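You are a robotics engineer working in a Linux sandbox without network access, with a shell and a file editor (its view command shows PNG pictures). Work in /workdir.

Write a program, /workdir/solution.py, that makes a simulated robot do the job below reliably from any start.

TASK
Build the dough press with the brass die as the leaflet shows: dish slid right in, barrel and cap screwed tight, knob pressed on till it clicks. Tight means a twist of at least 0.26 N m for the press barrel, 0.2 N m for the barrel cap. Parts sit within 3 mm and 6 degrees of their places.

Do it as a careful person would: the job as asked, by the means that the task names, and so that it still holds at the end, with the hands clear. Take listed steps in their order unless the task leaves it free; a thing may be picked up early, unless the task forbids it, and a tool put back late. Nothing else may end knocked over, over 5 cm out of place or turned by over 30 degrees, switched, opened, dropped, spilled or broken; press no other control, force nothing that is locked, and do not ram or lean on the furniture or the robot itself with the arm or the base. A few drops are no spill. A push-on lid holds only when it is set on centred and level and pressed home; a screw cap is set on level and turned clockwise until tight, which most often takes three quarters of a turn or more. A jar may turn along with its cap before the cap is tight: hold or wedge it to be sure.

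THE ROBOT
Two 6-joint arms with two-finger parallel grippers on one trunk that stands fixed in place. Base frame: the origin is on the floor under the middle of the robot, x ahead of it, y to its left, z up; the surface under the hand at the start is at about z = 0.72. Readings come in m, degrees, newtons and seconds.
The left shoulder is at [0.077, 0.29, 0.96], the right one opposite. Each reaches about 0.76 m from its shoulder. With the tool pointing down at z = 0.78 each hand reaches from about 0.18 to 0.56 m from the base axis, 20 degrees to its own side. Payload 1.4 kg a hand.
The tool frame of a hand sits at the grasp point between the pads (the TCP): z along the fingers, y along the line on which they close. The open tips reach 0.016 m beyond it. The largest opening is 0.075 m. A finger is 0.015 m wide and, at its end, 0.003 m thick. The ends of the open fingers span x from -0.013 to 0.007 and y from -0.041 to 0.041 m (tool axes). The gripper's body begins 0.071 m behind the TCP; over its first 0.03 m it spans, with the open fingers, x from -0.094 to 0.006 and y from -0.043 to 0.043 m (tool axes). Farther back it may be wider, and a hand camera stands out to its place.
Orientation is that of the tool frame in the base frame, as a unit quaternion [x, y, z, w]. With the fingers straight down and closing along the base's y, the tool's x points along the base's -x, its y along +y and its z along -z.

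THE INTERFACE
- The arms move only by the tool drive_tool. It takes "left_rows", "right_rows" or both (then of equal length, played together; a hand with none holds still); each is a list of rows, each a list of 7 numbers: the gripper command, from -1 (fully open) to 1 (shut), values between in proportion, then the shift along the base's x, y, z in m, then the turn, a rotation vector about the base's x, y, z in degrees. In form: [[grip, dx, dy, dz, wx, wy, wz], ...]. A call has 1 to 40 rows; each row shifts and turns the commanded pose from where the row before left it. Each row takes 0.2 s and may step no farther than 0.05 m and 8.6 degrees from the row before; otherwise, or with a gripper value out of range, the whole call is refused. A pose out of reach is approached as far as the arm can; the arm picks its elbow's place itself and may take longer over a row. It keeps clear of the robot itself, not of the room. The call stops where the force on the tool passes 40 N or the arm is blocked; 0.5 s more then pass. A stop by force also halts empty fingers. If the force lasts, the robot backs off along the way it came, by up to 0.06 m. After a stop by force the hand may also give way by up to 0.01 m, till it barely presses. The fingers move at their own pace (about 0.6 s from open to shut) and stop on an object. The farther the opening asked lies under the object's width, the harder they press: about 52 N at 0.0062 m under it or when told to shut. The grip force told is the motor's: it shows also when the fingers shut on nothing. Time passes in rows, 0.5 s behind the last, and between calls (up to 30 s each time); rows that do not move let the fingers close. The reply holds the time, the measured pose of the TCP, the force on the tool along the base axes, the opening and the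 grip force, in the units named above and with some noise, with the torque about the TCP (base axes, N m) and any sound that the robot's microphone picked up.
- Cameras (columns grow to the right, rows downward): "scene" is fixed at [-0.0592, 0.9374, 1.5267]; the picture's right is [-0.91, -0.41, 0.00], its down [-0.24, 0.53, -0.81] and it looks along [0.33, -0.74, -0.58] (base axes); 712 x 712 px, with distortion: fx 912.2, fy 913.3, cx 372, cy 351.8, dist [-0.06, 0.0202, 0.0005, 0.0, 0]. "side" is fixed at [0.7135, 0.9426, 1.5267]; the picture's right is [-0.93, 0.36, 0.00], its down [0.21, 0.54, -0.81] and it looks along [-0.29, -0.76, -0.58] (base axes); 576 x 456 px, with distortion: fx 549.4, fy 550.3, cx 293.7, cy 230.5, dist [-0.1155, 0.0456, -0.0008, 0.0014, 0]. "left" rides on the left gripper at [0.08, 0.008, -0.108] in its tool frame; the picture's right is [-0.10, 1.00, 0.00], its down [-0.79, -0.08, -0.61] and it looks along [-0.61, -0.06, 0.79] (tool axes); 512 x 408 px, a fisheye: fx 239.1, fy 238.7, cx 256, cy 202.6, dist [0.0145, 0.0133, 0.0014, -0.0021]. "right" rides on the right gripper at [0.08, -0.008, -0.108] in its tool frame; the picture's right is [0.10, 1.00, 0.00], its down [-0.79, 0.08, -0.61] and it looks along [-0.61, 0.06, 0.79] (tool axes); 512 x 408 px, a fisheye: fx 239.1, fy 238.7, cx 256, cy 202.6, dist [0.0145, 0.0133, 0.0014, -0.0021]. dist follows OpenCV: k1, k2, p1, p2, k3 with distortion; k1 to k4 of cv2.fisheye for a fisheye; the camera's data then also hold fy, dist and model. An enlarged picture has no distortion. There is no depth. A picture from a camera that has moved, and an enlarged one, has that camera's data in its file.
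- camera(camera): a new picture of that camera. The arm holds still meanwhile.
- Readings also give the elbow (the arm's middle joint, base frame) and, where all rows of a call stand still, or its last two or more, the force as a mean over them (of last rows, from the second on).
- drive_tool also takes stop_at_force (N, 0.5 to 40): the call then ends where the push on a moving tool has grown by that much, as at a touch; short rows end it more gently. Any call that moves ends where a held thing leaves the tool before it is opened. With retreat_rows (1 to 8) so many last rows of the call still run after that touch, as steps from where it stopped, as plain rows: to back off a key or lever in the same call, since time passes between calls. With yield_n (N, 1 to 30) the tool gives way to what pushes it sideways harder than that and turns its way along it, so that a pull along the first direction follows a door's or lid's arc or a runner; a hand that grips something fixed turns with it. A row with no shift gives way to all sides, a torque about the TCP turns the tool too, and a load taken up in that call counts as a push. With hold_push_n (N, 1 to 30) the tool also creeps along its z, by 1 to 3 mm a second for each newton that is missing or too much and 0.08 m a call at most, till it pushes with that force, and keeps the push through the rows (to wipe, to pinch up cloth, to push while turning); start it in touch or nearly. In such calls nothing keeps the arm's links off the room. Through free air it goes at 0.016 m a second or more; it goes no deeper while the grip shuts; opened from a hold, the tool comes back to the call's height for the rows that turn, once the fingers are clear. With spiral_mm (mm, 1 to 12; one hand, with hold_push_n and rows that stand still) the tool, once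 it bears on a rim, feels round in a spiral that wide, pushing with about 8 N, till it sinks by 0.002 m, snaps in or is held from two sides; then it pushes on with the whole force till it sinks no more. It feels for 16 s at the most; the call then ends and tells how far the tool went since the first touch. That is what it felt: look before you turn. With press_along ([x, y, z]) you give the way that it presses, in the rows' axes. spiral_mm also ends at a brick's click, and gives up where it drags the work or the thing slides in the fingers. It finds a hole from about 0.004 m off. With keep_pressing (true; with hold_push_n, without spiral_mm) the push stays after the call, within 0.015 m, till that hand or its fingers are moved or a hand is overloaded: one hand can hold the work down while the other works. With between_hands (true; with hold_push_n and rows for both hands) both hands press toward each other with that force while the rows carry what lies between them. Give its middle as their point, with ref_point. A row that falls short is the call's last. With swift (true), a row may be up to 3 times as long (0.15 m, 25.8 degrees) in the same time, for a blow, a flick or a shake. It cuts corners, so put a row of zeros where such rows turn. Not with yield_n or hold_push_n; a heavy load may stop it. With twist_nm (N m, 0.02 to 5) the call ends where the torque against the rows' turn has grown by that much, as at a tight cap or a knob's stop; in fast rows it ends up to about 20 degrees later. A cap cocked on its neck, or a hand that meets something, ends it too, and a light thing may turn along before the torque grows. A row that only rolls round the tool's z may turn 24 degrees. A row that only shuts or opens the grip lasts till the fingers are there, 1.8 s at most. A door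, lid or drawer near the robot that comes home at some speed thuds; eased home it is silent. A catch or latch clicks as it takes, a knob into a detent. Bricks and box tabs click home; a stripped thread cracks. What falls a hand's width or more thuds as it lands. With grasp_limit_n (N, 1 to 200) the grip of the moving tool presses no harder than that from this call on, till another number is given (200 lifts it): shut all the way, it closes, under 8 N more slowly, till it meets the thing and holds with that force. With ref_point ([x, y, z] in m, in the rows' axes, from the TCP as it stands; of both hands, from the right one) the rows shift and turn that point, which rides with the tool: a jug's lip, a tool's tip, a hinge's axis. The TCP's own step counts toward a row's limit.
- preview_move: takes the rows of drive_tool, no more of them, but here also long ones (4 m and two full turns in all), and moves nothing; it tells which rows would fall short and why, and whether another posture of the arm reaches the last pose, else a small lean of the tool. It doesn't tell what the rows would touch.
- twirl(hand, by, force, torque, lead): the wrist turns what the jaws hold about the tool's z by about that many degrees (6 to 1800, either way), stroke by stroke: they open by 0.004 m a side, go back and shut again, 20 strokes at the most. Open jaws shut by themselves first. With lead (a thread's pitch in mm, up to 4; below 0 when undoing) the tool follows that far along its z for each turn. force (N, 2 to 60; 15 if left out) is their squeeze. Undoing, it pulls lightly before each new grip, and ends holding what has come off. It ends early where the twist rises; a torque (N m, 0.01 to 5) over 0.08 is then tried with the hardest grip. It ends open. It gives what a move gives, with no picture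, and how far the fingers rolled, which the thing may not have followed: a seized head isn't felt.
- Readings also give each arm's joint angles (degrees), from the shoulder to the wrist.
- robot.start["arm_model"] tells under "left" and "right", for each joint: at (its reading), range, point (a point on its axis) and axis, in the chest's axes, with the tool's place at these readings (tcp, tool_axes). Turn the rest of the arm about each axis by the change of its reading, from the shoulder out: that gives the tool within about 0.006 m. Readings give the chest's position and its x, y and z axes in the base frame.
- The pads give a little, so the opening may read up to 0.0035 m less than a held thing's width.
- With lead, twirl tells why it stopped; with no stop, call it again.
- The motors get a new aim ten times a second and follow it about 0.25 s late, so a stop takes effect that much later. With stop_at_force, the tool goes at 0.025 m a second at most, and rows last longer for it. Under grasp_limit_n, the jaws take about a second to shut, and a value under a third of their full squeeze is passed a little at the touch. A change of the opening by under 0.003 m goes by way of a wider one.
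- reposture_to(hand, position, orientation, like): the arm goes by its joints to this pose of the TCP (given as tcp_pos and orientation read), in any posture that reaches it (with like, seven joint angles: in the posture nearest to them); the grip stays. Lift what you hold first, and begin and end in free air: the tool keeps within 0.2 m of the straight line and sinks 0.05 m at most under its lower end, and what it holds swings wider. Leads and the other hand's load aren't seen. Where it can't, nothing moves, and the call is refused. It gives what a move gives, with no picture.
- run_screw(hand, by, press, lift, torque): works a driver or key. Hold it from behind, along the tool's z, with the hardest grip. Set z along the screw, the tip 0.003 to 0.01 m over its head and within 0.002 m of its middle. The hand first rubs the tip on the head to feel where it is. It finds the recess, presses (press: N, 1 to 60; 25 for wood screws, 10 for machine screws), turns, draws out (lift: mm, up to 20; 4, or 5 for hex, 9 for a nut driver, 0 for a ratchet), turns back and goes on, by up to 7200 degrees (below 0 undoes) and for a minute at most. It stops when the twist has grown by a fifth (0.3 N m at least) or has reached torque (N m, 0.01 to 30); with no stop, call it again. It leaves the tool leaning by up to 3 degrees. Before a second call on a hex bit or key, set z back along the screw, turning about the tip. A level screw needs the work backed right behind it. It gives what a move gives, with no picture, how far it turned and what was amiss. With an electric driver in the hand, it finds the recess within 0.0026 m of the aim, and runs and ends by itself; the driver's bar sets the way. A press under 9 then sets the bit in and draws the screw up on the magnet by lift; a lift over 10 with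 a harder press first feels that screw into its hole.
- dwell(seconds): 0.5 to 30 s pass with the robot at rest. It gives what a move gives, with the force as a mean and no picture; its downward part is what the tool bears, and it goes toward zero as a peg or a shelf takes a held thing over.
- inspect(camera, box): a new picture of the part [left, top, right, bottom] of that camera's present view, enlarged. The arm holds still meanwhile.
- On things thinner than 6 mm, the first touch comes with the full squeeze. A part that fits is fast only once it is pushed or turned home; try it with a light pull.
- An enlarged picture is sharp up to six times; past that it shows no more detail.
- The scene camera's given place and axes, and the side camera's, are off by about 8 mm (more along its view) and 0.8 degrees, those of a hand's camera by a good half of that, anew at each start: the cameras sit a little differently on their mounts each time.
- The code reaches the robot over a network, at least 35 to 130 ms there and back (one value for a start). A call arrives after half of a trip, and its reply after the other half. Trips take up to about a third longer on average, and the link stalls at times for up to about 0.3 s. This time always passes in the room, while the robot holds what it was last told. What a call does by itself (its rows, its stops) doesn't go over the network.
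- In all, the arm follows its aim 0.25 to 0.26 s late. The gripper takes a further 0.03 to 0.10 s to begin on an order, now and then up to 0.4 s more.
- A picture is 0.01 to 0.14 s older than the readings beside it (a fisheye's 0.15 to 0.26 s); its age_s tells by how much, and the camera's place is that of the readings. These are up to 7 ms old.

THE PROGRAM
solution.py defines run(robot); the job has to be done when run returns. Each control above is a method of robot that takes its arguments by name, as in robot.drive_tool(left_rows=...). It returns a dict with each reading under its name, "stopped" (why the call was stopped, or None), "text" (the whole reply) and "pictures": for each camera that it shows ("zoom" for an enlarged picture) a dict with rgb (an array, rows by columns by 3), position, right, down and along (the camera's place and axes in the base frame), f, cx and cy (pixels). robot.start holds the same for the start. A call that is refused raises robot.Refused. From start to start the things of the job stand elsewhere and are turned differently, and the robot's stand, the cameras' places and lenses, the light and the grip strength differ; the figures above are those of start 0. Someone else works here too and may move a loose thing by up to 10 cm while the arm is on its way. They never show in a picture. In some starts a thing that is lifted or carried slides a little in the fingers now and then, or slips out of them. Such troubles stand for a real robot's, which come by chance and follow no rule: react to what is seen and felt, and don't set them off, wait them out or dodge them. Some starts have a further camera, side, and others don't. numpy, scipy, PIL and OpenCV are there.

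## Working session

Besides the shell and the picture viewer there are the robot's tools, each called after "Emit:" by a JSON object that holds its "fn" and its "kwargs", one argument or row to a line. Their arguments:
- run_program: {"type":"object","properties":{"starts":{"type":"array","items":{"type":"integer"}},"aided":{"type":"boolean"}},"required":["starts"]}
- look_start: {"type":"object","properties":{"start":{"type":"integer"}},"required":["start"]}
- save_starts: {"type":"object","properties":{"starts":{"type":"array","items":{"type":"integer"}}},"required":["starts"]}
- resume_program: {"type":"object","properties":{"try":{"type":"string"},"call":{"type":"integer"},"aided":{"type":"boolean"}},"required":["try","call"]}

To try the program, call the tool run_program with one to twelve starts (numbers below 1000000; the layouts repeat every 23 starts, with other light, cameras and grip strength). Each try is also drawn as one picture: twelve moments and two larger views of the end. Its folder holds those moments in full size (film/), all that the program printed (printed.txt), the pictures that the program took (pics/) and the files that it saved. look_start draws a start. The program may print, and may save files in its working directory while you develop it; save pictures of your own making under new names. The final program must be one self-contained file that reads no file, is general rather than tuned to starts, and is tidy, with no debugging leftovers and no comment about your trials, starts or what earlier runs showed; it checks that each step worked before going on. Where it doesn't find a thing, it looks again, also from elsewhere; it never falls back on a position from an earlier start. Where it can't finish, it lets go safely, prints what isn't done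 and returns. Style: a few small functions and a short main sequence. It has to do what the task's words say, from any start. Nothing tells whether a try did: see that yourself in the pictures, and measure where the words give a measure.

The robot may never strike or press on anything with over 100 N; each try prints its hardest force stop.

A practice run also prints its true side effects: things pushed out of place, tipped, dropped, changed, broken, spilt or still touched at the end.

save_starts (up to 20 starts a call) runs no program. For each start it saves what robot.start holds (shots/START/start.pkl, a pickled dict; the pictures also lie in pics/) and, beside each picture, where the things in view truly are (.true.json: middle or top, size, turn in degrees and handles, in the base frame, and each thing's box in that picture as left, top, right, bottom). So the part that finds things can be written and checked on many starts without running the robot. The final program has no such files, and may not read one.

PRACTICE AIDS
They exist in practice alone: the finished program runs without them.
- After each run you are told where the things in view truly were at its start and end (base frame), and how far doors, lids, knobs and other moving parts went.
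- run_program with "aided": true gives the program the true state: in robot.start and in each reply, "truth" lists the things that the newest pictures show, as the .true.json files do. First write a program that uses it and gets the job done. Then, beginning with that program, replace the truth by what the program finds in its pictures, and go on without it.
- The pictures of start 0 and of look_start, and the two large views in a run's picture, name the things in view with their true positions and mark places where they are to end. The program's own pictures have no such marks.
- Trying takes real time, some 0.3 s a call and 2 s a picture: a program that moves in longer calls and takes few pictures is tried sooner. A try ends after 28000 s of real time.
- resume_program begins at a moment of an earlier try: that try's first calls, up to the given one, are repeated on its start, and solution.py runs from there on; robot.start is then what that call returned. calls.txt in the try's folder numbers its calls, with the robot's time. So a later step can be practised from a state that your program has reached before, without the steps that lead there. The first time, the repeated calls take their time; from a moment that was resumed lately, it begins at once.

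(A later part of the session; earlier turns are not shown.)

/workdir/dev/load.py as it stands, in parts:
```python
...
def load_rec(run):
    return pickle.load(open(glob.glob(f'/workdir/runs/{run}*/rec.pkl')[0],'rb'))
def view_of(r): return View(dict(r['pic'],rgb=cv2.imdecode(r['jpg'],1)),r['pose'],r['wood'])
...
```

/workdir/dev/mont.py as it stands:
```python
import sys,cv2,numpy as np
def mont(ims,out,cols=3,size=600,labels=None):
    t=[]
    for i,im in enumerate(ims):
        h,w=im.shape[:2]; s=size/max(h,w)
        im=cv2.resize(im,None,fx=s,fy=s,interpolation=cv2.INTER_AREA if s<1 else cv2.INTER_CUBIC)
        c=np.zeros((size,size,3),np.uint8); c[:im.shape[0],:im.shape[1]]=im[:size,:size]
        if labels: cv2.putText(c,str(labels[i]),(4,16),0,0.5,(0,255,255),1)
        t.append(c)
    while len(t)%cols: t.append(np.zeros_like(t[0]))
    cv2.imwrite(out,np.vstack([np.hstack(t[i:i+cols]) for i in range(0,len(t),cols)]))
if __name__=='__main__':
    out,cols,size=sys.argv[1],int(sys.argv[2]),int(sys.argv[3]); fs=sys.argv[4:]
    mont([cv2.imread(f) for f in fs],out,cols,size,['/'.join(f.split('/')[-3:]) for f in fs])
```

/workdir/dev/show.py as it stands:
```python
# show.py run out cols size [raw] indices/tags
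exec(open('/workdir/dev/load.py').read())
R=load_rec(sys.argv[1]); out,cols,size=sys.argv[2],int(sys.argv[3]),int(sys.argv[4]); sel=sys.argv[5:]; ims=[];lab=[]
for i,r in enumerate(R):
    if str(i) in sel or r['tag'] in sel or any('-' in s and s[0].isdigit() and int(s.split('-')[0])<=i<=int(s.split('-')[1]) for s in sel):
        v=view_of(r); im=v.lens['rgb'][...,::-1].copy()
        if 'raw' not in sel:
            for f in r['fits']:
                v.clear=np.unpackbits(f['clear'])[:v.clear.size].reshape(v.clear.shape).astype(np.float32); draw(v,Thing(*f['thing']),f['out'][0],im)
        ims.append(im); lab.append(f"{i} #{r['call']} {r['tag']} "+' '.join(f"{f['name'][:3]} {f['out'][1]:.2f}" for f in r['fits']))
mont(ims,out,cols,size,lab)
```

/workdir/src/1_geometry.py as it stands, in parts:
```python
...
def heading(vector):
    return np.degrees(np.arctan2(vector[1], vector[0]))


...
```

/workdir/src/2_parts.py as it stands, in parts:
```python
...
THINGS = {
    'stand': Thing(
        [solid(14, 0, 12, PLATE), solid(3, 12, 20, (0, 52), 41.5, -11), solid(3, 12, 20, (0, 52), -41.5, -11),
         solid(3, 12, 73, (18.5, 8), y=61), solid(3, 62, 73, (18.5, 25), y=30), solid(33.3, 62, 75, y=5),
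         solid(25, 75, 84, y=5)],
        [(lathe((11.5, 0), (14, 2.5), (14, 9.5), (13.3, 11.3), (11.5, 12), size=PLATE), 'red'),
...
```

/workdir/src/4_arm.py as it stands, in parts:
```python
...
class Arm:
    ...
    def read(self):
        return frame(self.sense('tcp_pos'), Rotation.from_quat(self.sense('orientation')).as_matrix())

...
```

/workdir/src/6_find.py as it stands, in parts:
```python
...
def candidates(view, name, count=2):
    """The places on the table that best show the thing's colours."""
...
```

Emit:
{"fn": "run_program", "kwargs": {
  "starts": [0,1,4,12,17,21],
  "aided": true
}}

```text
start 0: the program ran to its end; ended at 72 s after 61 calls; force stops 0; side effects: none; picture: runs/013_start0/film.png
truly, at the start (base frame, m): press stand middle [0.41, 0.062, 0.762], turned -89.0 degrees; catch dish middle [0.378, -0.179, 0.729], turned -71.0 degrees; stick die middle [0.332, 0.186, 0.726], turned -84.0 degrees; press gasket middle [0.314, 0.278, 0.734], turned -88.0 degrees; press plunger middle [0.485, -0.315, 0.787], turned 14.0 degrees; press barrel middle [0.429, 0.187, 0.774], turned 23.0 degrees; barrel cap middle [0.339, -0.072, 0.728], turned 1.0 degrees; palm knob middle [0.447, 0.324, 0.732], turned 130.0 degrees; gasket rest middle [0.314, 0.278, 0.726], turned -88.0 degrees; blue tray left inner wall middle [0.42, -0.388, 0.721], turned to 0.0 degrees (shut 90.0, open 0.0); noodle die middle [0.34, 0.345, 0.726], turned -90.0 degrees; blue tray left wall top middle [0.42, -0.415, 0.721], turned to 0.0 degrees (shut 90.0, open 0.0); blue tray left front ear middle [0.331, -0.441, 0.721], turned to 0.0 degrees (shut 90.0, open 0.0); blue tray left outer wall middle [0.42, -0.443, 0.721], turned to 0.0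 degrees (shut 90.0, open 0.0); leaflet middle [0.659, 0.001, 0.853], turned -99.0 degrees; egg middle [0.707, -0.103, 1.076], turned 17.0 degrees
truly, at the end (base frame, m): press stand middle [0.41, 0.062, 0.762], turned -89.0 degrees; catch dish middle [0.378, -0.179, 0.729], turned -71.0 degrees; stick die middle [0.332, 0.186, 0.726], turned -84.0 degrees; press gasket middle [0.314, 0.278, 0.734], turned -88.0 degrees; press plunger middle [0.485, -0.315, 0.787], turned 14.0 degrees; press barrel middle [0.429, 0.187, 0.774], turned 23.0 degrees; barrel cap middle [0.339, -0.072, 0.728], turned 1.0 degrees; palm knob middle [0.447, 0.324, 0.732], turned 130.0 degrees; noodle die middle [0.34, 0.345, 0.726], turned -90.0 degrees; blue tray left inner wall middle [0.42, -0.388, 0.721], turned to 0.0 degrees (shut 90.0, open 0.0); gasket rest middle [0.314, 0.278, 0.726], turned -88.0 degrees; blue tray left wall top middle [0.42, -0.415, 0.721], turned to 0.0 degrees (shut 90.0, open 0.0); blue tray left outer wall middle [0.42, -0.443, 0.721], turned to 0.0 degrees (shut 90.0, open 0.0); blue tray left front ear middle [0.331, -0.441, 0.721], turned to 0.0 degrees (shut 90.0, open 0.0); blue tray left back ear middle [0.509, -0.441, 0.721], turned to 0.0 degrees (shut 90.0, open 0.0); blue tray middle [0.42, -0.57, 0.721], turned -90.0 degrees
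truly, parts that move: blue tray left inner wall turns from 90 (shut) to 0 (open) degrees: 0 at the start, 0 to 0 on the way, 0 at the end; blue tray left wall top turns from 90 (shut) to 0 (open) degrees: 0 at the start, 0 to 0 on the way, 0 at the end; blue tray left front ear turns from 90 (shut) to 0 (open) degrees: 0 at the start, 0 to 0 on the way, 0 at the end; blue tray left outer wall turns from 90 (shut) to 0 (open) degrees: 0 at the start, 0 to 0 on the way, 0 at the end; blue tray front wall turns from 90 (shut) to 0 (open) degrees: 0 at the start, 0 to 0 on the way, 0 at the end; blue tray left back ear turns from 90 (shut) to 0 (open) degrees: 0 at the start, 0 to 0 on the way, 0 at the end

start 1: the program ran to its end; ended at 73 s after 57 calls; force stops 0; side effects: none; picture: runs/013_start1/film.png
truly, at the start (base frame, m): press stand middle [0.489, 0.026, 0.762], turned 85.0 degrees; catch dish middle [0.495, -0.3, 0.729], turned -77.0 degrees; stick die middle [0.432, 0.138, 0.726], turned -20.0 degrees; press gasket middle [0.508, 0.229, 0.734], turned -96.0 degrees; press plunger middle [0.42, -0.09, 0.787], turned -95.0 degrees; press barrel middle [0.527, 0.142, 0.774], turned -97.0 degrees; barrel cap middle [0.445, -0.176, 0.728], turned -77.0 degrees; palm knob middle [0.687, 0.228, 0.732], turned 150.0 degrees; noodle die middle [0.44, 0.295, 0.726], turned -90.0 degrees; blue tray left inner wall middle [0.52, -0.438, 0.721], turned to 0.0 degrees (shut 90.0, open 0.0); blue tray left front ear middle [0.431, -0.491, 0.721], turned to 0.0 degrees (shut 90.0, open 0.0); blue tray left wall top middle [0.52, -0.465, 0.721], turned to 0.0 degrees (shut 90.0, open 0.0); gasket rest middle [0.508, 0.229, 0.726],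 turned -96.0 degrees; blue tray left outer wall middle [0.52, -0.493, 0.721], turned to 0.0 degrees (shut 90.0, open 0.0); leaflet middle [0.755, -0.087, 0.853], turned -78.0 degrees
truly, at the end (base frame, m): press stand middle [0.489, 0.026, 0.762], turned 85.0 degrees; catch dish middle [0.495, -0.3, 0.729], turned -77.0 degrees; stick die middle [0.432, 0.138, 0.726], turned -20.0 degrees; press gasket middle [0.508, 0.229, 0.734], turned -96.0 degrees; press plunger middle [0.42, -0.09, 0.787], turned -95.0 degrees; press barrel middle [0.527, 0.142, 0.774], turned -97.0 degrees; barrel cap middle [0.445, -0.176, 0.728], turned -77.0 degrees; palm knob middle [0.687, 0.228, 0.732], turned 150.0 degrees; blue tray left inner wall middle [0.52, -0.438, 0.721], turned to 0.0 degrees (shut 90.0, open 0.0); noodle die middle [0.44, 0.295, 0.726], turned -90.0 degrees; blue tray left front ear middle [0.431, -0.491, 0.721], turned to 0.0 degrees (shut 90.0, open 0.0); blue tray left wall top middle [0.52, -0.465, 0.721], turned to 0.0 degrees (shut 90.0, open 0.0); blue tray left outer wall middle [0.52, -0.493, 0.721], turned to 0.0 degrees (shut 90.0, open 0.0); blue tray left back ear middle [0.609, -0.491, 0.721], turned to 0.0 degrees (shut 90.0, open 0.0); gasket rest middle [0.508, 0.229, 0.726], turned -96.0 degrees; blue tray front wall middle [0.429, -0.62, 0.721], turned to 0.0 degrees (shut 90.0, open 0.0)
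truly, parts that move: blue tray left inner wall turns from 90 (shut) to 0 (open) degrees: 0 at the start, 0 to 0 on the way, 0 at the end; blue tray left front ear turns from 90 (shut) to 0 (open) degrees: 0 at the start, 0 to 0 on the way, 0 at the end; blue tray left wall top turns from 90 (shut) to 0 (open) degrees: 0 at the start, 0 to 0 on the way, 0 at the end; blue tray left outer wall turns from 90 (shut) to 0 (open) degrees: 0 at the start, 0 to 0 on the way, 0 at the end; blue tray front wall turns from 90 (shut) to 0 (open) degrees: 0 at the start, 0 to 0 on the way, 0 at the end; blue tray left back ear turns from 90 (shut) to 0 (open) degrees: 0 at the start, 0 to 0 on the way, 0 at the end

start 4: the program ran to its end; ended at 84 s after 69 calls; force stops 0; side effects: none; picture: runs/013_start4/film.png
truly, at the start (base frame, m): press stand middle [0.56, -0.03, 0.762], turned -90.0 degrees; catch dish middle [0.578, -0.276, 0.729], turned 124.0 degrees; stick die middle [0.475, 0.088, 0.726], turned -36.0 degrees; press gasket middle [0.564, 0.192, 0.734], turned -84.0 degrees; press plunger middle [0.465, -0.36, 0.787], turned -109.0 degrees; press barrel middle [0.633, 0.093, 0.774], turned -59.0 degrees; barrel cap middle [0.469, -0.158, 0.728], turned -71.0 degrees; palm knob middle [0.556, 0.289, 0.732], turned -92.0 degrees; noodle die middle [0.49, 0.245, 0.726], turned -90.0 degrees; gasket rest middle [0.564, 0.192, 0.726], turned -84.0 degrees
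truly, at the end (base frame, m): press stand middle [0.56, -0.03, 0.762], turned -90.0 degrees; catch dish middle [0.578, -0.276, 0.729], turned 124.0 degrees; stick die middle [0.475, 0.088, 0.726], turned -36.0 degrees; press gasket middle [0.564, 0.192, 0.734], turned -84.0 degrees; press plunger middle [0.465, -0.36, 0.787], turned -109.0 degrees; press barrel middle [0.633, 0.093, 0.774], turned -59.0 degrees; barrel cap middle [0.469, -0.158, 0.728], turned -71.0 degrees; palm knob middle [0.556, 0.289, 0.732], turned -92.0 degrees; noodle die middle [0.49, 0.245, 0.726], turned -90.0 degrees; blue tray left front ear middle [0.481, -0.541, 0.721], turned to 0.0 degrees (shut 90.0, open 0.0); blue tray left inner wall middle [0.57, -0.488, 0.721], turned to 0.0 degrees (shut 90.0, open 0.0); blue tray left wall top middle [0.57, -0.515, 0.721], turned to 0.0 degrees (shut 90.0, open 0.0); blue tray left outer wall middle [0.57, -0.543, 0.721], turned to 0.0 degrees (shut 90.0, open 0.0); gasket rest middle [0.564, 0.192, 0.726], turned -84.0 degrees; blue tray left back ear middle [0.659, -0.541, 0.721], turned to 0.0 degrees (shut 90.0, open 0.0); blue tray front wall middle [0.479, -0.67, 0.721], turned to 0.0 degrees (shut 90.0, open 0.0)
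truly, parts that move: blue tray left front ear turns from 90 (shut) to 0 (open) degrees: 0 at the start, 0 to 0 on the way, 0 at the end; blue tray left inner wall turns from 90 (shut) to 0 (open) degrees: 0 at the start, 0 to 0 on the way, 0 at the end; blue tray left wall top turns from 90 (shut) to 0 (open) degrees: 0 at the start, 0 to 0 on the way, 0 at the end; blue tray left outer wall turns from 90 (shut) to 0 (open) degrees: 0 at the start, 0 to 0 on the way, 0 at the end; blue tray front wall turns from 90 (shut) to 0 (open) degrees: 0 at the start, 0 to 0 on the way, 0 at the end; blue tray left back ear turns from 90 (shut) to 0 (open) degrees: 0 at the start, 0 to 0 on the way, 0 at the end

start 12: the program ran to its end; ended at 70 s after 57 calls; force stops 0; side effects: none; picture: runs/013_start12/film.png
truly, at the start (base frame, m): press stand middle [0.341, 0.048, 0.762], turned -83.0 degrees; catch dish middle [0.402, -0.254, 0.729], turned -115.0 degrees; stick die middle [0.282, 0.166, 0.726], turned 161.0 degrees; press gasket middle [0.32, 0.284, 0.734], turned -92.0 degrees; press plunger middle [0.374, -0.102, 0.787], turned -23.0 degrees; press barrel middle [0.434, 0.229, 0.774], turned 120.0 degrees; barrel cap middle [0.294, -0.087, 0.728], turned -32.0 degrees; palm knob middle [0.525, 0.36, 0.732], turned 18.0 degrees; gasket rest middle [0.32, 0.284, 0.726], turned -92.0 degrees; noodle die middle [0.29, 0.345, 0.726], turned -90.0 degrees; leaflet middle [0.629, 0.031, 0.853], turned -78.0 degrees; egg middle [0.657, -0.103, 1.076], turned 17.0 degrees; side plate middle [0.665, -0.1, 1.06], turned 90.0 degrees; blue tray left inner wall middle [0.37, -0.388, 0.721], turned to 0.0 degrees (shut 90.0, open 0.0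); blue tray left wall top middle [0.37, -0.415, 0.721], turned to 0.0 degrees (shut 90.0, open 0.0); trivet middle [0.68, 0.27, 1.059], turned 90.0 degrees
truly, at the end (base frame, m): press stand middle [0.341, 0.048, 0.762], turned -83.0 degrees; catch dish middle [0.402, -0.254, 0.729], turned -115.0 degrees; stick die middle [0.282, 0.166, 0.726], turned 161.0 degrees; press gasket middle [0.32, 0.284, 0.734], turned -92.0 degrees; press plunger middle [0.374, -0.102, 0.787], turned -23.0 degrees; press barrel middle [0.434, 0.229, 0.774], turned 120.0 degrees; barrel cap middle [0.294, -0.087, 0.728], turned -32.0 degrees; palm knob middle [0.525, 0.36, 0.732], turned 18.0 degrees; noodle die middle [0.29, 0.345, 0.726], turned -90.0 degrees; blue tray left inner wall middle [0.37, -0.388, 0.721], turned to 0.0 degrees (shut 90.0, open 0.0); gasket rest middle [0.32, 0.284, 0.726], turned -92.0 degrees; blue tray left wall top middle [0.37, -0.415, 0.721], turned to 0.0 degrees (shut 90.0, open 0.0); blue tray left outer wall middle [0.37, -0.443, 0.721], turned to 0.0 degrees (shut 90.0, open 0.0); blue tray left back ear middle [0.459, -0.441, 0.721], turned to 0.0 degrees (shut 90.0, open 0.0); blue tray left front ear middle [0.281, -0.441, 0.721], turned to 0.0 degrees (shut 90.0, open 0.0); egg middle [0.657, -0.103, 1.076], turned 17.0 degrees
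truly, parts that move: blue tray left inner wall turns from 90 (shut) to 0 (open) degrees: 0 at the start, 0 to 0 on the way, 0 at the end; blue tray left wall top turns from 90 (shut) to 0 (open) degrees: 0 at the start, 0 to 0 on the way, 0 at the end; blue tray left front ear turns from 90 (shut) to 0 (open) degrees: 0 at the start, 0 to 0 on the way, 0 at the end; blue tray left outer wall turns from 90 (shut) to 0 (open) degrees: 0 at the start, 0 to 0 on the way, 0 at the end; blue tray left back ear turns from 90 (shut) to 0 (open) degrees: 0 at the start, 0 to 0 on the way, 0 at the end; blue tray front wall turns from 90 (shut) to 0 (open) degrees: 0 at the start, 0 to 0 on the way, 0 at the end

start 17: the program ran to its end; ended at 70 s after 57 calls; force stops 0; side effects: none; picture: runs/013_start17/film.png
truly, at the start (base frame, m): press stand middle [0.376, -0.011, 0.762], turned 103.0 degrees; catch dish middle [0.339, -0.331, 0.729], turned -162.0 degrees; stick die middle [0.281, 0.127, 0.726], turned -177.0 degrees; press gasket middle [0.323, 0.219, 0.734], turned -92.0 degrees; press plunger middle [0.38, -0.179, 0.787], turned 80.0 degrees; press barrel middle [0.387, 0.119, 0.774], turned -84.0 degrees; barrel cap middle [0.299, -0.2, 0.728], turned -166.0 degrees; palm knob middle [0.414, 0.248, 0.732], turned -9.0 degrees; gasket rest middle [0.323, 0.219, 0.726], turned -92.0 degrees; egg middle [0.657, -0.153, 1.076], turned 17.0 degrees; noodle die middle [0.29, 0.295, 0.726], turned -90.0 degrees; side plate middle [0.665, -0.15, 1.06], turned 90.0 degrees; blue tray left inner wall middle [0.37, -0.438, 0.721], turned to 0.0 degrees (shut 90.0, open 0.0); blue tray left wall top middle [0.37, -0.465, 0.721],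 turned to 0.0 degrees (shut 90.0, open 0.0); leaflet middle [0.597, -0.051, 0.853], turned -87.0 degrees; blue tray left front ear middle [0.281, -0.491, 0.721], turned to 0.0 degrees (shut 90.0, open 0.0)
truly, at the end (base frame, m): press stand middle [0.376, -0.011, 0.762], turned 103.0 degrees; catch dish middle [0.339, -0.331, 0.729], turned -162.0 degrees; stick die middle [0.281, 0.127, 0.726], turned -177.0 degrees; press gasket middle [0.323, 0.219, 0.734], turned -92.0 degrees; press plunger middle [0.38, -0.179, 0.787], turned 80.0 degrees; press barrel middle [0.387, 0.119, 0.774], turned -84.0 degrees; barrel cap middle [0.299, -0.2, 0.728], turned -166.0 degrees; palm knob middle [0.414, 0.248, 0.732], turned -9.0 degrees; noodle die middle [0.29, 0.295, 0.726], turned -90.0 degrees; blue tray left inner wall middle [0.37, -0.438, 0.721], turned to 0.0 degrees (shut 90.0, open 0.0); blue tray left wall top middle [0.37, -0.465, 0.721], turned to 0.0 degrees (shut 90.0, open 0.0); gasket rest middle [0.323, 0.219, 0.726], turned -92.0 degrees; egg middle [0.657, -0.153, 1.076], turned 17.0 degrees; side plate middle [0.665, -0.15, 1.06], turned 90.0 degrees; blue tray left back ear middle [0.459, -0.491, 0.721], turned to 0.0 degrees (shut 90.0, open 0.0); blue tray left outer wall middle [0.37, -0.493, 0.721], turned to 0.0 degrees (shut 90.0, open 0.0)
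truly, parts that move: blue tray left inner wall turns from 90 (shut) to 0 (open) degrees: 0 at the start, 0 to 0 on the way, 0 at the end; blue tray left wall top turns from 90 (shut) to 0 (open) degrees: 0 at the start, 0 to 0 on the way, 0 at the end; blue tray left front ear turns from 90 (shut) to 0 (open) degrees: 0 at the start, 0 to 0 on the way, 0 at the end; blue tray left outer wall turns from 90 (shut) to 0 (open) degrees: 0 at the start, 0 to 0 on the way, 0 at the end; blue tray left back ear turns from 90 (shut) to 0 (open) degrees: 0 at the start, 0 to 0 on the way, 0 at the end; blue tray front wall turns from 90 (shut) to 0 (open) degrees: 0 at the start, 0 to 0 on the way, 0 at the end

start 21: the program ran to its end; ended at 78 s after 61 calls; force stops 0; side effects: none; picture: runs/013_start21/film.png
truly, at the start (base frame, m): press stand middle [0.472, 0.022, 0.762], turned -90.0 degrees; catch dish middle [0.426, -0.283, 0.729], turned -41.0 degrees; stick die middle [0.423, 0.139, 0.726], turned 28.0 degrees; press gasket middle [0.465, 0.281, 0.734], turned -64.0 degrees; press plunger middle [0.515, -0.117, 0.787], turned 94.0 degrees; press barrel middle [0.533, 0.17, 0.774], turned 170.0 degrees; barrel cap middle [0.4, -0.113, 0.728], turned 66.0 degrees; palm knob middle [0.607, 0.245, 0.732], turned 7.0 degrees; noodle die middle [0.39, 0.295, 0.726], turned -90.0 degrees; blue tray left inner wall middle [0.47, -0.438, 0.721], turned to 0.0 degrees (shut 90.0, open 0.0); gasket rest middle [0.465, 0.281, 0.726], turned -64.0 degrees; blue tray left wall top middle [0.47, -0.465, 0.721], turned to 0.0 degrees (shut 90.0, open 0.0); blue tray left front ear middle [0.381, -0.491, 0.721], turned to 0.0 degrees (shut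 90.0, open 0.0); blue tray left outer wall middle [0.47, -0.493, 0.721], turned to 0.0 degrees (shut 90.0, open 0.0); leaflet middle [0.688, -0.02, 0.853], turned -91.0 degrees; egg middle [0.757, -0.153, 1.076], turned 17.0 degrees
truly, at the end (base frame, m): press stand middle [0.472, 0.022, 0.762], turned -90.0 degrees; catch dish middle [0.426, -0.283, 0.729], turned -41.0 degrees; stick die middle [0.423, 0.139, 0.726], turned 28.0 degrees; press gasket middle [0.465, 0.281, 0.734], turned -64.0 degrees; press plunger middle [0.515, -0.117, 0.787], turned 94.0 degrees; press barrel middle [0.533, 0.17, 0.774], turned 170.0 degrees; barrel cap middle [0.4, -0.113, 0.728], turned 66.0 degrees; palm knob middle [0.607, 0.245, 0.732], turned 7.0 degrees; noodle die middle [0.39, 0.295, 0.726], turned -90.0 degrees; blue tray left inner wall middle [0.47, -0.438, 0.721], turned to 0.0 degrees (shut 90.0, open 0.0); blue tray left wall top middle [0.47, -0.465, 0.721], turned to 0.0 degrees (shut 90.0, open 0.0); gasket rest middle [0.465, 0.281, 0.726], turned -64.0 degrees; blue tray left front ear middle [0.381, -0.491, 0.721], turned to 0.0 degrees (shut 90.0, open 0.0); blue tray left outer wall middle [0.47, -0.493, 0.721], turned to 0.0 degrees (shut 90.0, open 0.0); blue tray left back ear middle [0.559, -0.491, 0.721], turned to 0.0 degrees (shut 90.0, open 0.0); blue tray front wall middle [0.379, -0.62, 0.721], turned to 0.0 degrees (shut 90.0, open 0.0)
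truly, parts that move: blue tray left inner wall turns from 90 (shut) to 0 (open) degrees: 0 at the start, 0 to 0 on the way, 0 at the end; blue tray left wall top turns from 90 (shut) to 0 (open) degrees: 0 at the start, 0 to 0 on the way, 0 at the end; blue tray left front ear turns from 90 (shut) to 0 (open) degrees: 0 at the start, 0 to 0 on the way, 0 at the end; blue tray left outer wall turns from 90 (shut) to 0 (open) degrees: 0 at the start, 0 to 0 on the way, 0 at the end; blue tray front wall turns from 90 (shut) to 0 (open) degrees: 0 at the start, 0 to 0 on the way, 0 at the end; blue tray left back ear turns from 90 (shut) to 0 (open) degrees: 0 at the start, 0 to 0 on the way, 0 at the end
```

```bash
cd /workdir; for k in 0 1 4 12 17 21; do echo "-- $k"; grep -E "stand found|gauge|TROUBLE|END|Error" runs/013_start$k/log.txt | cut -c1-150 | tr '\n' ';'; echo; grep -E "worst" runs/013_start$k/log.txt | tr -d '\n' | sed 's/worst//g; s/  */ /g'; echo;  grep -E "fit" runs/013_start$k/log.txt | awk '{ if ($4=="stand"||$4=="other") printf "%s:%s ", substr($4,1,1), $6; else { s=$0; sub(/.*err/,"",s); gsub(/ +/," ",s); printf "\n  %s %s %s", $4, ($4=="noodle"?$7:$6), s } }' | tr -d '\n'; echo; done
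cat > dev/t.py <<'E'
exec(open('/workdir/dev/load.py').read())
import time,json
for k in (0,1,4,12,17,21):
    R=load_rec(f'013_start{k}/'); L=pickle.load(open(f'/workdir/runs/013_start{k}/places.pkl','rb'))
    for r in R:
        if not r['tag'].startswith('whole'): continue
        x,y=map(float,r['tag'].split()[1:]); v=view_of(r); v.clear=np.unpackbits(r['clear'])[:v.clear.size].reshape(v.clear.shape).astype(np.float32); out=[]
        if abs(y)>0.25: continue
        for n in THINGS:
            if not THINGS[n].patches or n not in L or norm(L[n][:2,3]-[x,y])>0.3: continue
            c=[p for p in candidates(v,n,3)]; d=[norm((p[:3,3]-L[n][:3,3]))*1e3 for p in c]
            e=(heading(c[0][:3,0])-heading(L[n][:3,0])+180)%360-180 if c and len(THINGS[n].yaws)>1 else 0
            if n=='dish': e=(e+90)%180-90
            if not(d and d[0]<8 and abs(e)<8): out.append(f"{n[:3]}:"+'/'.join('%.0f'%x for x in d)+(f"({e:.0f})" if e else ''))
        print(k,y,' '.join(out),flush=True)
E
time python3 dev/t.py
```

```text
-- 0
stand found [ -4.35 -23.35   0.     0.     0.   178.55];gauge [-4.85  3.07  0.  ];END calls 61 cpu 6;
 1.1 1.0 1.7 1.7 1.9 1.9 1.9 1.9 1.9 1.9
s:0.41 s:0.23 s:0.43 s:0.31 s:0.46 o:0.66 s:0.75 o:0.66 s:0.76 s:0.83 s:0.80 s:0.81 o:0.66 s:0.73 o:0.69 s:0.84 s:0.80 s:0.79 s:0.67   die 0.83  [-1.8 0.9 0.3]  gasket 0.68  [-0.4 1.9 -4.6]  barrel 0.84  [-0.8 1.5 -2.4]  knob 0.90  [ 0.2 2. -1.3]  noodle 0.73  [-2. 1.4 0.4]  dish 0.86  [ 0.6 -2.6 -4.1]  plunger 0.86  [ 1.1 -2.9 -2.4]  cap 0.91  [-2. -5.2 -0.6]
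-- 1
stand found [-16.99  11.43   0.     0.     0.     3.87];gauge [ 5.59 -1.45  0.  ];END calls 57 cpu 5;
 0.9 1.1 1.4 1.5 1.6 1.9 1.9 2.0 1.9 1.9
s:0.21 s:0.23 s:0.78 o:0.70 s:0.76 o:0.67 s:0.75 s:0.80 s:0.75 s:0.65 o:0.69 s:0.60 o:0.64 s:0.71 s:0.74 s:0.71 s:0.60   die 0.83  [-1.8 3. -1. ]  gasket 0.82  [ 0.6 1.2 -3.1]  barrel 0.88  [-0.3 0.9 -3.7]  knob 0.85  [ 2.1 -1.2 -1.5]  noodle 0.86  [-0. 2.2 -0.9]  dish 0.67  [-4.3 -3.7 -1.4]  plunger 0.88  [-3.6 -3. -2.8]  cap 0.85  [-6.7 -3.6 0.1]
-- 4
stand found [  1.4  -23.81   0.     0.     0.    -0.64];gauge [ 1.58 17.72  0.  ];END calls 69 cpu 6;
 0.7 0.8 1.6 1.5 1.7 3.0 3.0 3.0 3.1 3.2
s:0.18 s:0.23 s:0.43 s:0.16 s:0.79 o:0.70 s:0.72 o:0.69 s:0.79 s:0.74 s:0.83 s:0.79 o:0.69 s:0.77 o:0.70 s:0.86 s:0.77 s:0.78 s:0.66   die 0.81  [-5.8 -0.8 -2.2]  gasket 0.79  [-7.4 2.3 -4.4]  barrel 0.85  [-4.6 3.7 -4.7]  knob 0.88  [-10.4 2.6 -2.9]  noodle 0.77  [-12.3 -0.3 -1.3]  dish 0.60  [11.7 -1.1 -2.7]  plunger 0.88  [13.1 -6.5 -0.8]  cap 0.89  [ 0.8 -6.7 1.6]
-- 12
stand found [ 3.73  6.08  0.    0.    0.   -0.57];gauge [ 0.94 -5.75  0.  ];END calls 57 cpu 5;
 0.3 1.3 1.6 1.8 2.0 2.1 2.1 2.1 2.1 2.1
s:0.41 s:0.23 s:0.69 o:0.70 s:0.73 o:0.66 s:0.80 s:0.72 s:0.87 s:0.69 o:0.67 s:0.65 o:0.68 s:0.83 s:0.71 s:0.79 s:0.68   die 0.78  [-0.5 5.1 -0.5]  gasket 0.70  [ 3. 5. -4.5]  barrel 0.83  [ 1.6 1.5 -2.9]  knob 0.80  [ 5.6 1.3 -1.3]  noodle 0.70  [2.6 4.7 0.7]  dish 0.70  [-4.4 -3.7 -5.6]  plunger 0.87  [-3.4 -3.3 -3.4]  cap 0.81  [-4.4 -3.6 -0.8]
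-- 17
stand found [ 8.59 10.31  0.    0.    0.   -1.72];gauge [ 6.65 -2.22  0.  ];END calls 57 cpu 5;
 0.8 2.0 1.8 2.0 2.2 2.3 2.3 2.3 2.3 2.3
s:0.40 s:0.19 s:0.71 o:0.70 s:0.72 o:0.68 s:0.72 s:0.68 s:0.79 s:0.69 o:0.68 s:0.61 o:0.68 s:0.83 s:0.71 s:0.77 s:0.60   die 0.86  [-1. 3.5 -1.2]  gasket 0.74  [ 0.6 2.3 -3. ]  barrel 0.87  [-0.1 1.2 -4.2]  knob 0.93  [ 2.7 1.6 -2.4]  noodle 0.68  [ 0.8 3. -0.6]  dish 0.80  [-3.4 -2.9 -1. ]  plunger 0.82  [-2.1 -2.3 -1.7]  cap 0.76  [-3.6 -2.3 1.1]
-- 21
stand found [ 19.08 -17.76   0.     0.     0.     1.46];gauge [-9.82  9.81  0.  ];END calls 61 cpu 6;
 1.8 1.7 1.7 1.6 1.6 2.2 2.3 2.3 2.3 2.4
s:0.20 s:0.16 s:0.37 s:0.12 s:0.73 o:0.69 s:0.73 o:0.68 s:0.79 s:0.77 s:0.82 s:0.78 o:0.69 s:0.69 o:0.70 s:0.85 s:0.81 s:0.83 s:0.68   die 0.81  [-4.6 0.3 -0.8]  gasket 0.83  [-6.8 1.3 -3. ]  barrel 0.87  [-4.1 3.4 -3.6]  knob 0.78  [-4.4 6. -2.7]  noodle 0.76  [-9.3 -0.7 -0.3]  dish 0.88  [ 9.8 -4.3 -4.2]  plunger 0.92  [ 2.7 -0.7 -3.3]  cap 0.85  [ 0.3 -6.2 -0.8]Traceback (most recent call last):
  File "/workdir/dev/t.py", line 4, in <module>
    R=load_rec(f'013_start{k}/'); L=pickle.load(open(f'/workdir/runs/013_start{k}/places.pkl','rb'))
  File "<string>", line 17, in load_rec
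IndexError: list index out of range

real	0m0.512s
user	0m0.607s
sys	0m0.053s
```

```bash
cd /workdir && sed -i "s#glob.glob(f'/workdir/runs/{run}\*/rec.pkl')\[0\]#(glob.glob(f'/workdir/runs/{run}/rec.pkl')+glob.glob(f'/workdir/runs/{run}*/rec.pkl'))[0]#" dev/load.py && time python3 dev/t.py && python3 dev/show.py 013_start0 v/a.png 4 400 0-7
```

```text
0 0.2 sta:11/90/123(161) bar:548/64/172 kno:8/114/158 noo:110/3/249 lea:571/540/2(9)
0 -0.2 sta:5/35/110(-79) dis:15/205/251(11) lea:17/54/175(1)
0 0.03 sta:164/11/125(-87) dis:10/283/236(3) die: gas:705/670/736 bar:562/3/568 lea:9/590/558(1)
1 0.2 sta:13(-13) gas:659/685/690 bar:556/428/602 kno:264/10/40
1 -0.2 dis:17/227/183(9) plu:9/370/341 cap:10/163/168 lea:132/450/412(8)
1 0.03 sta:121/103/355(91) gas:671/697/734 bar:625/567/3 noo:259/4/129 lea:14/496/74(-4)
4 0.2 sta:93/98/25(170) die:13/41 gas:706/655/674 bar:548/559/16 kno:95/22/95 noo:19/70/68
4 -0.2 sta:109/93/24(170) dis:5/254/220(20) plu:14/137/168 cap:8/77/152
4 0.03 sta:11/87/36(122) die:10/40 gas:717/732/707 bar:9/630/64 kno:96/19/95 noo:17/70/142
12 0.2 sta:3/37/150(67) gas:14/649/662 bar:590/461/72 lea:29/62/360(-4)
12 -0.2 sta:3/332/227(-93) dis:14/163/231(-1) plu:10/281/283 lea:31/28/117
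12 0.03 sta:156/11/122(11) dis:9/479/470(-1) die: gas:674/685/702 bar:603/598/467 cap:8/206/98 lea:10/86/122
17 0.2 sta:9/76/123(-71) gas:12/642/676 bar:405/7/122 kno:134/8/237 lea:10/258/220(-3)
17 -0.2 sta:12/152/46(1) cap:9/135/204 lea:9/98/41(1)
17 0.03 gas:635/658/651 bar:408/125/445 lea:91/454/134(1)
21 0.2 sta:88/86/38(-158) gas:709/735/706 bar:592/424/11 kno:237/23/209 noo:13/211/304 lea:560/444/529(5)
21 -0.2 sta:7/29/142(-142) cap:9/85/156
21 0.03 sta:89/73/153(162) gas:13/738/756 bar:593/11/441 kno:17/196/191 noo:215/145/180 lea:98/133/560(5)
real	0m34.342s
user	0m32.725s
sys	0m1.452s
```

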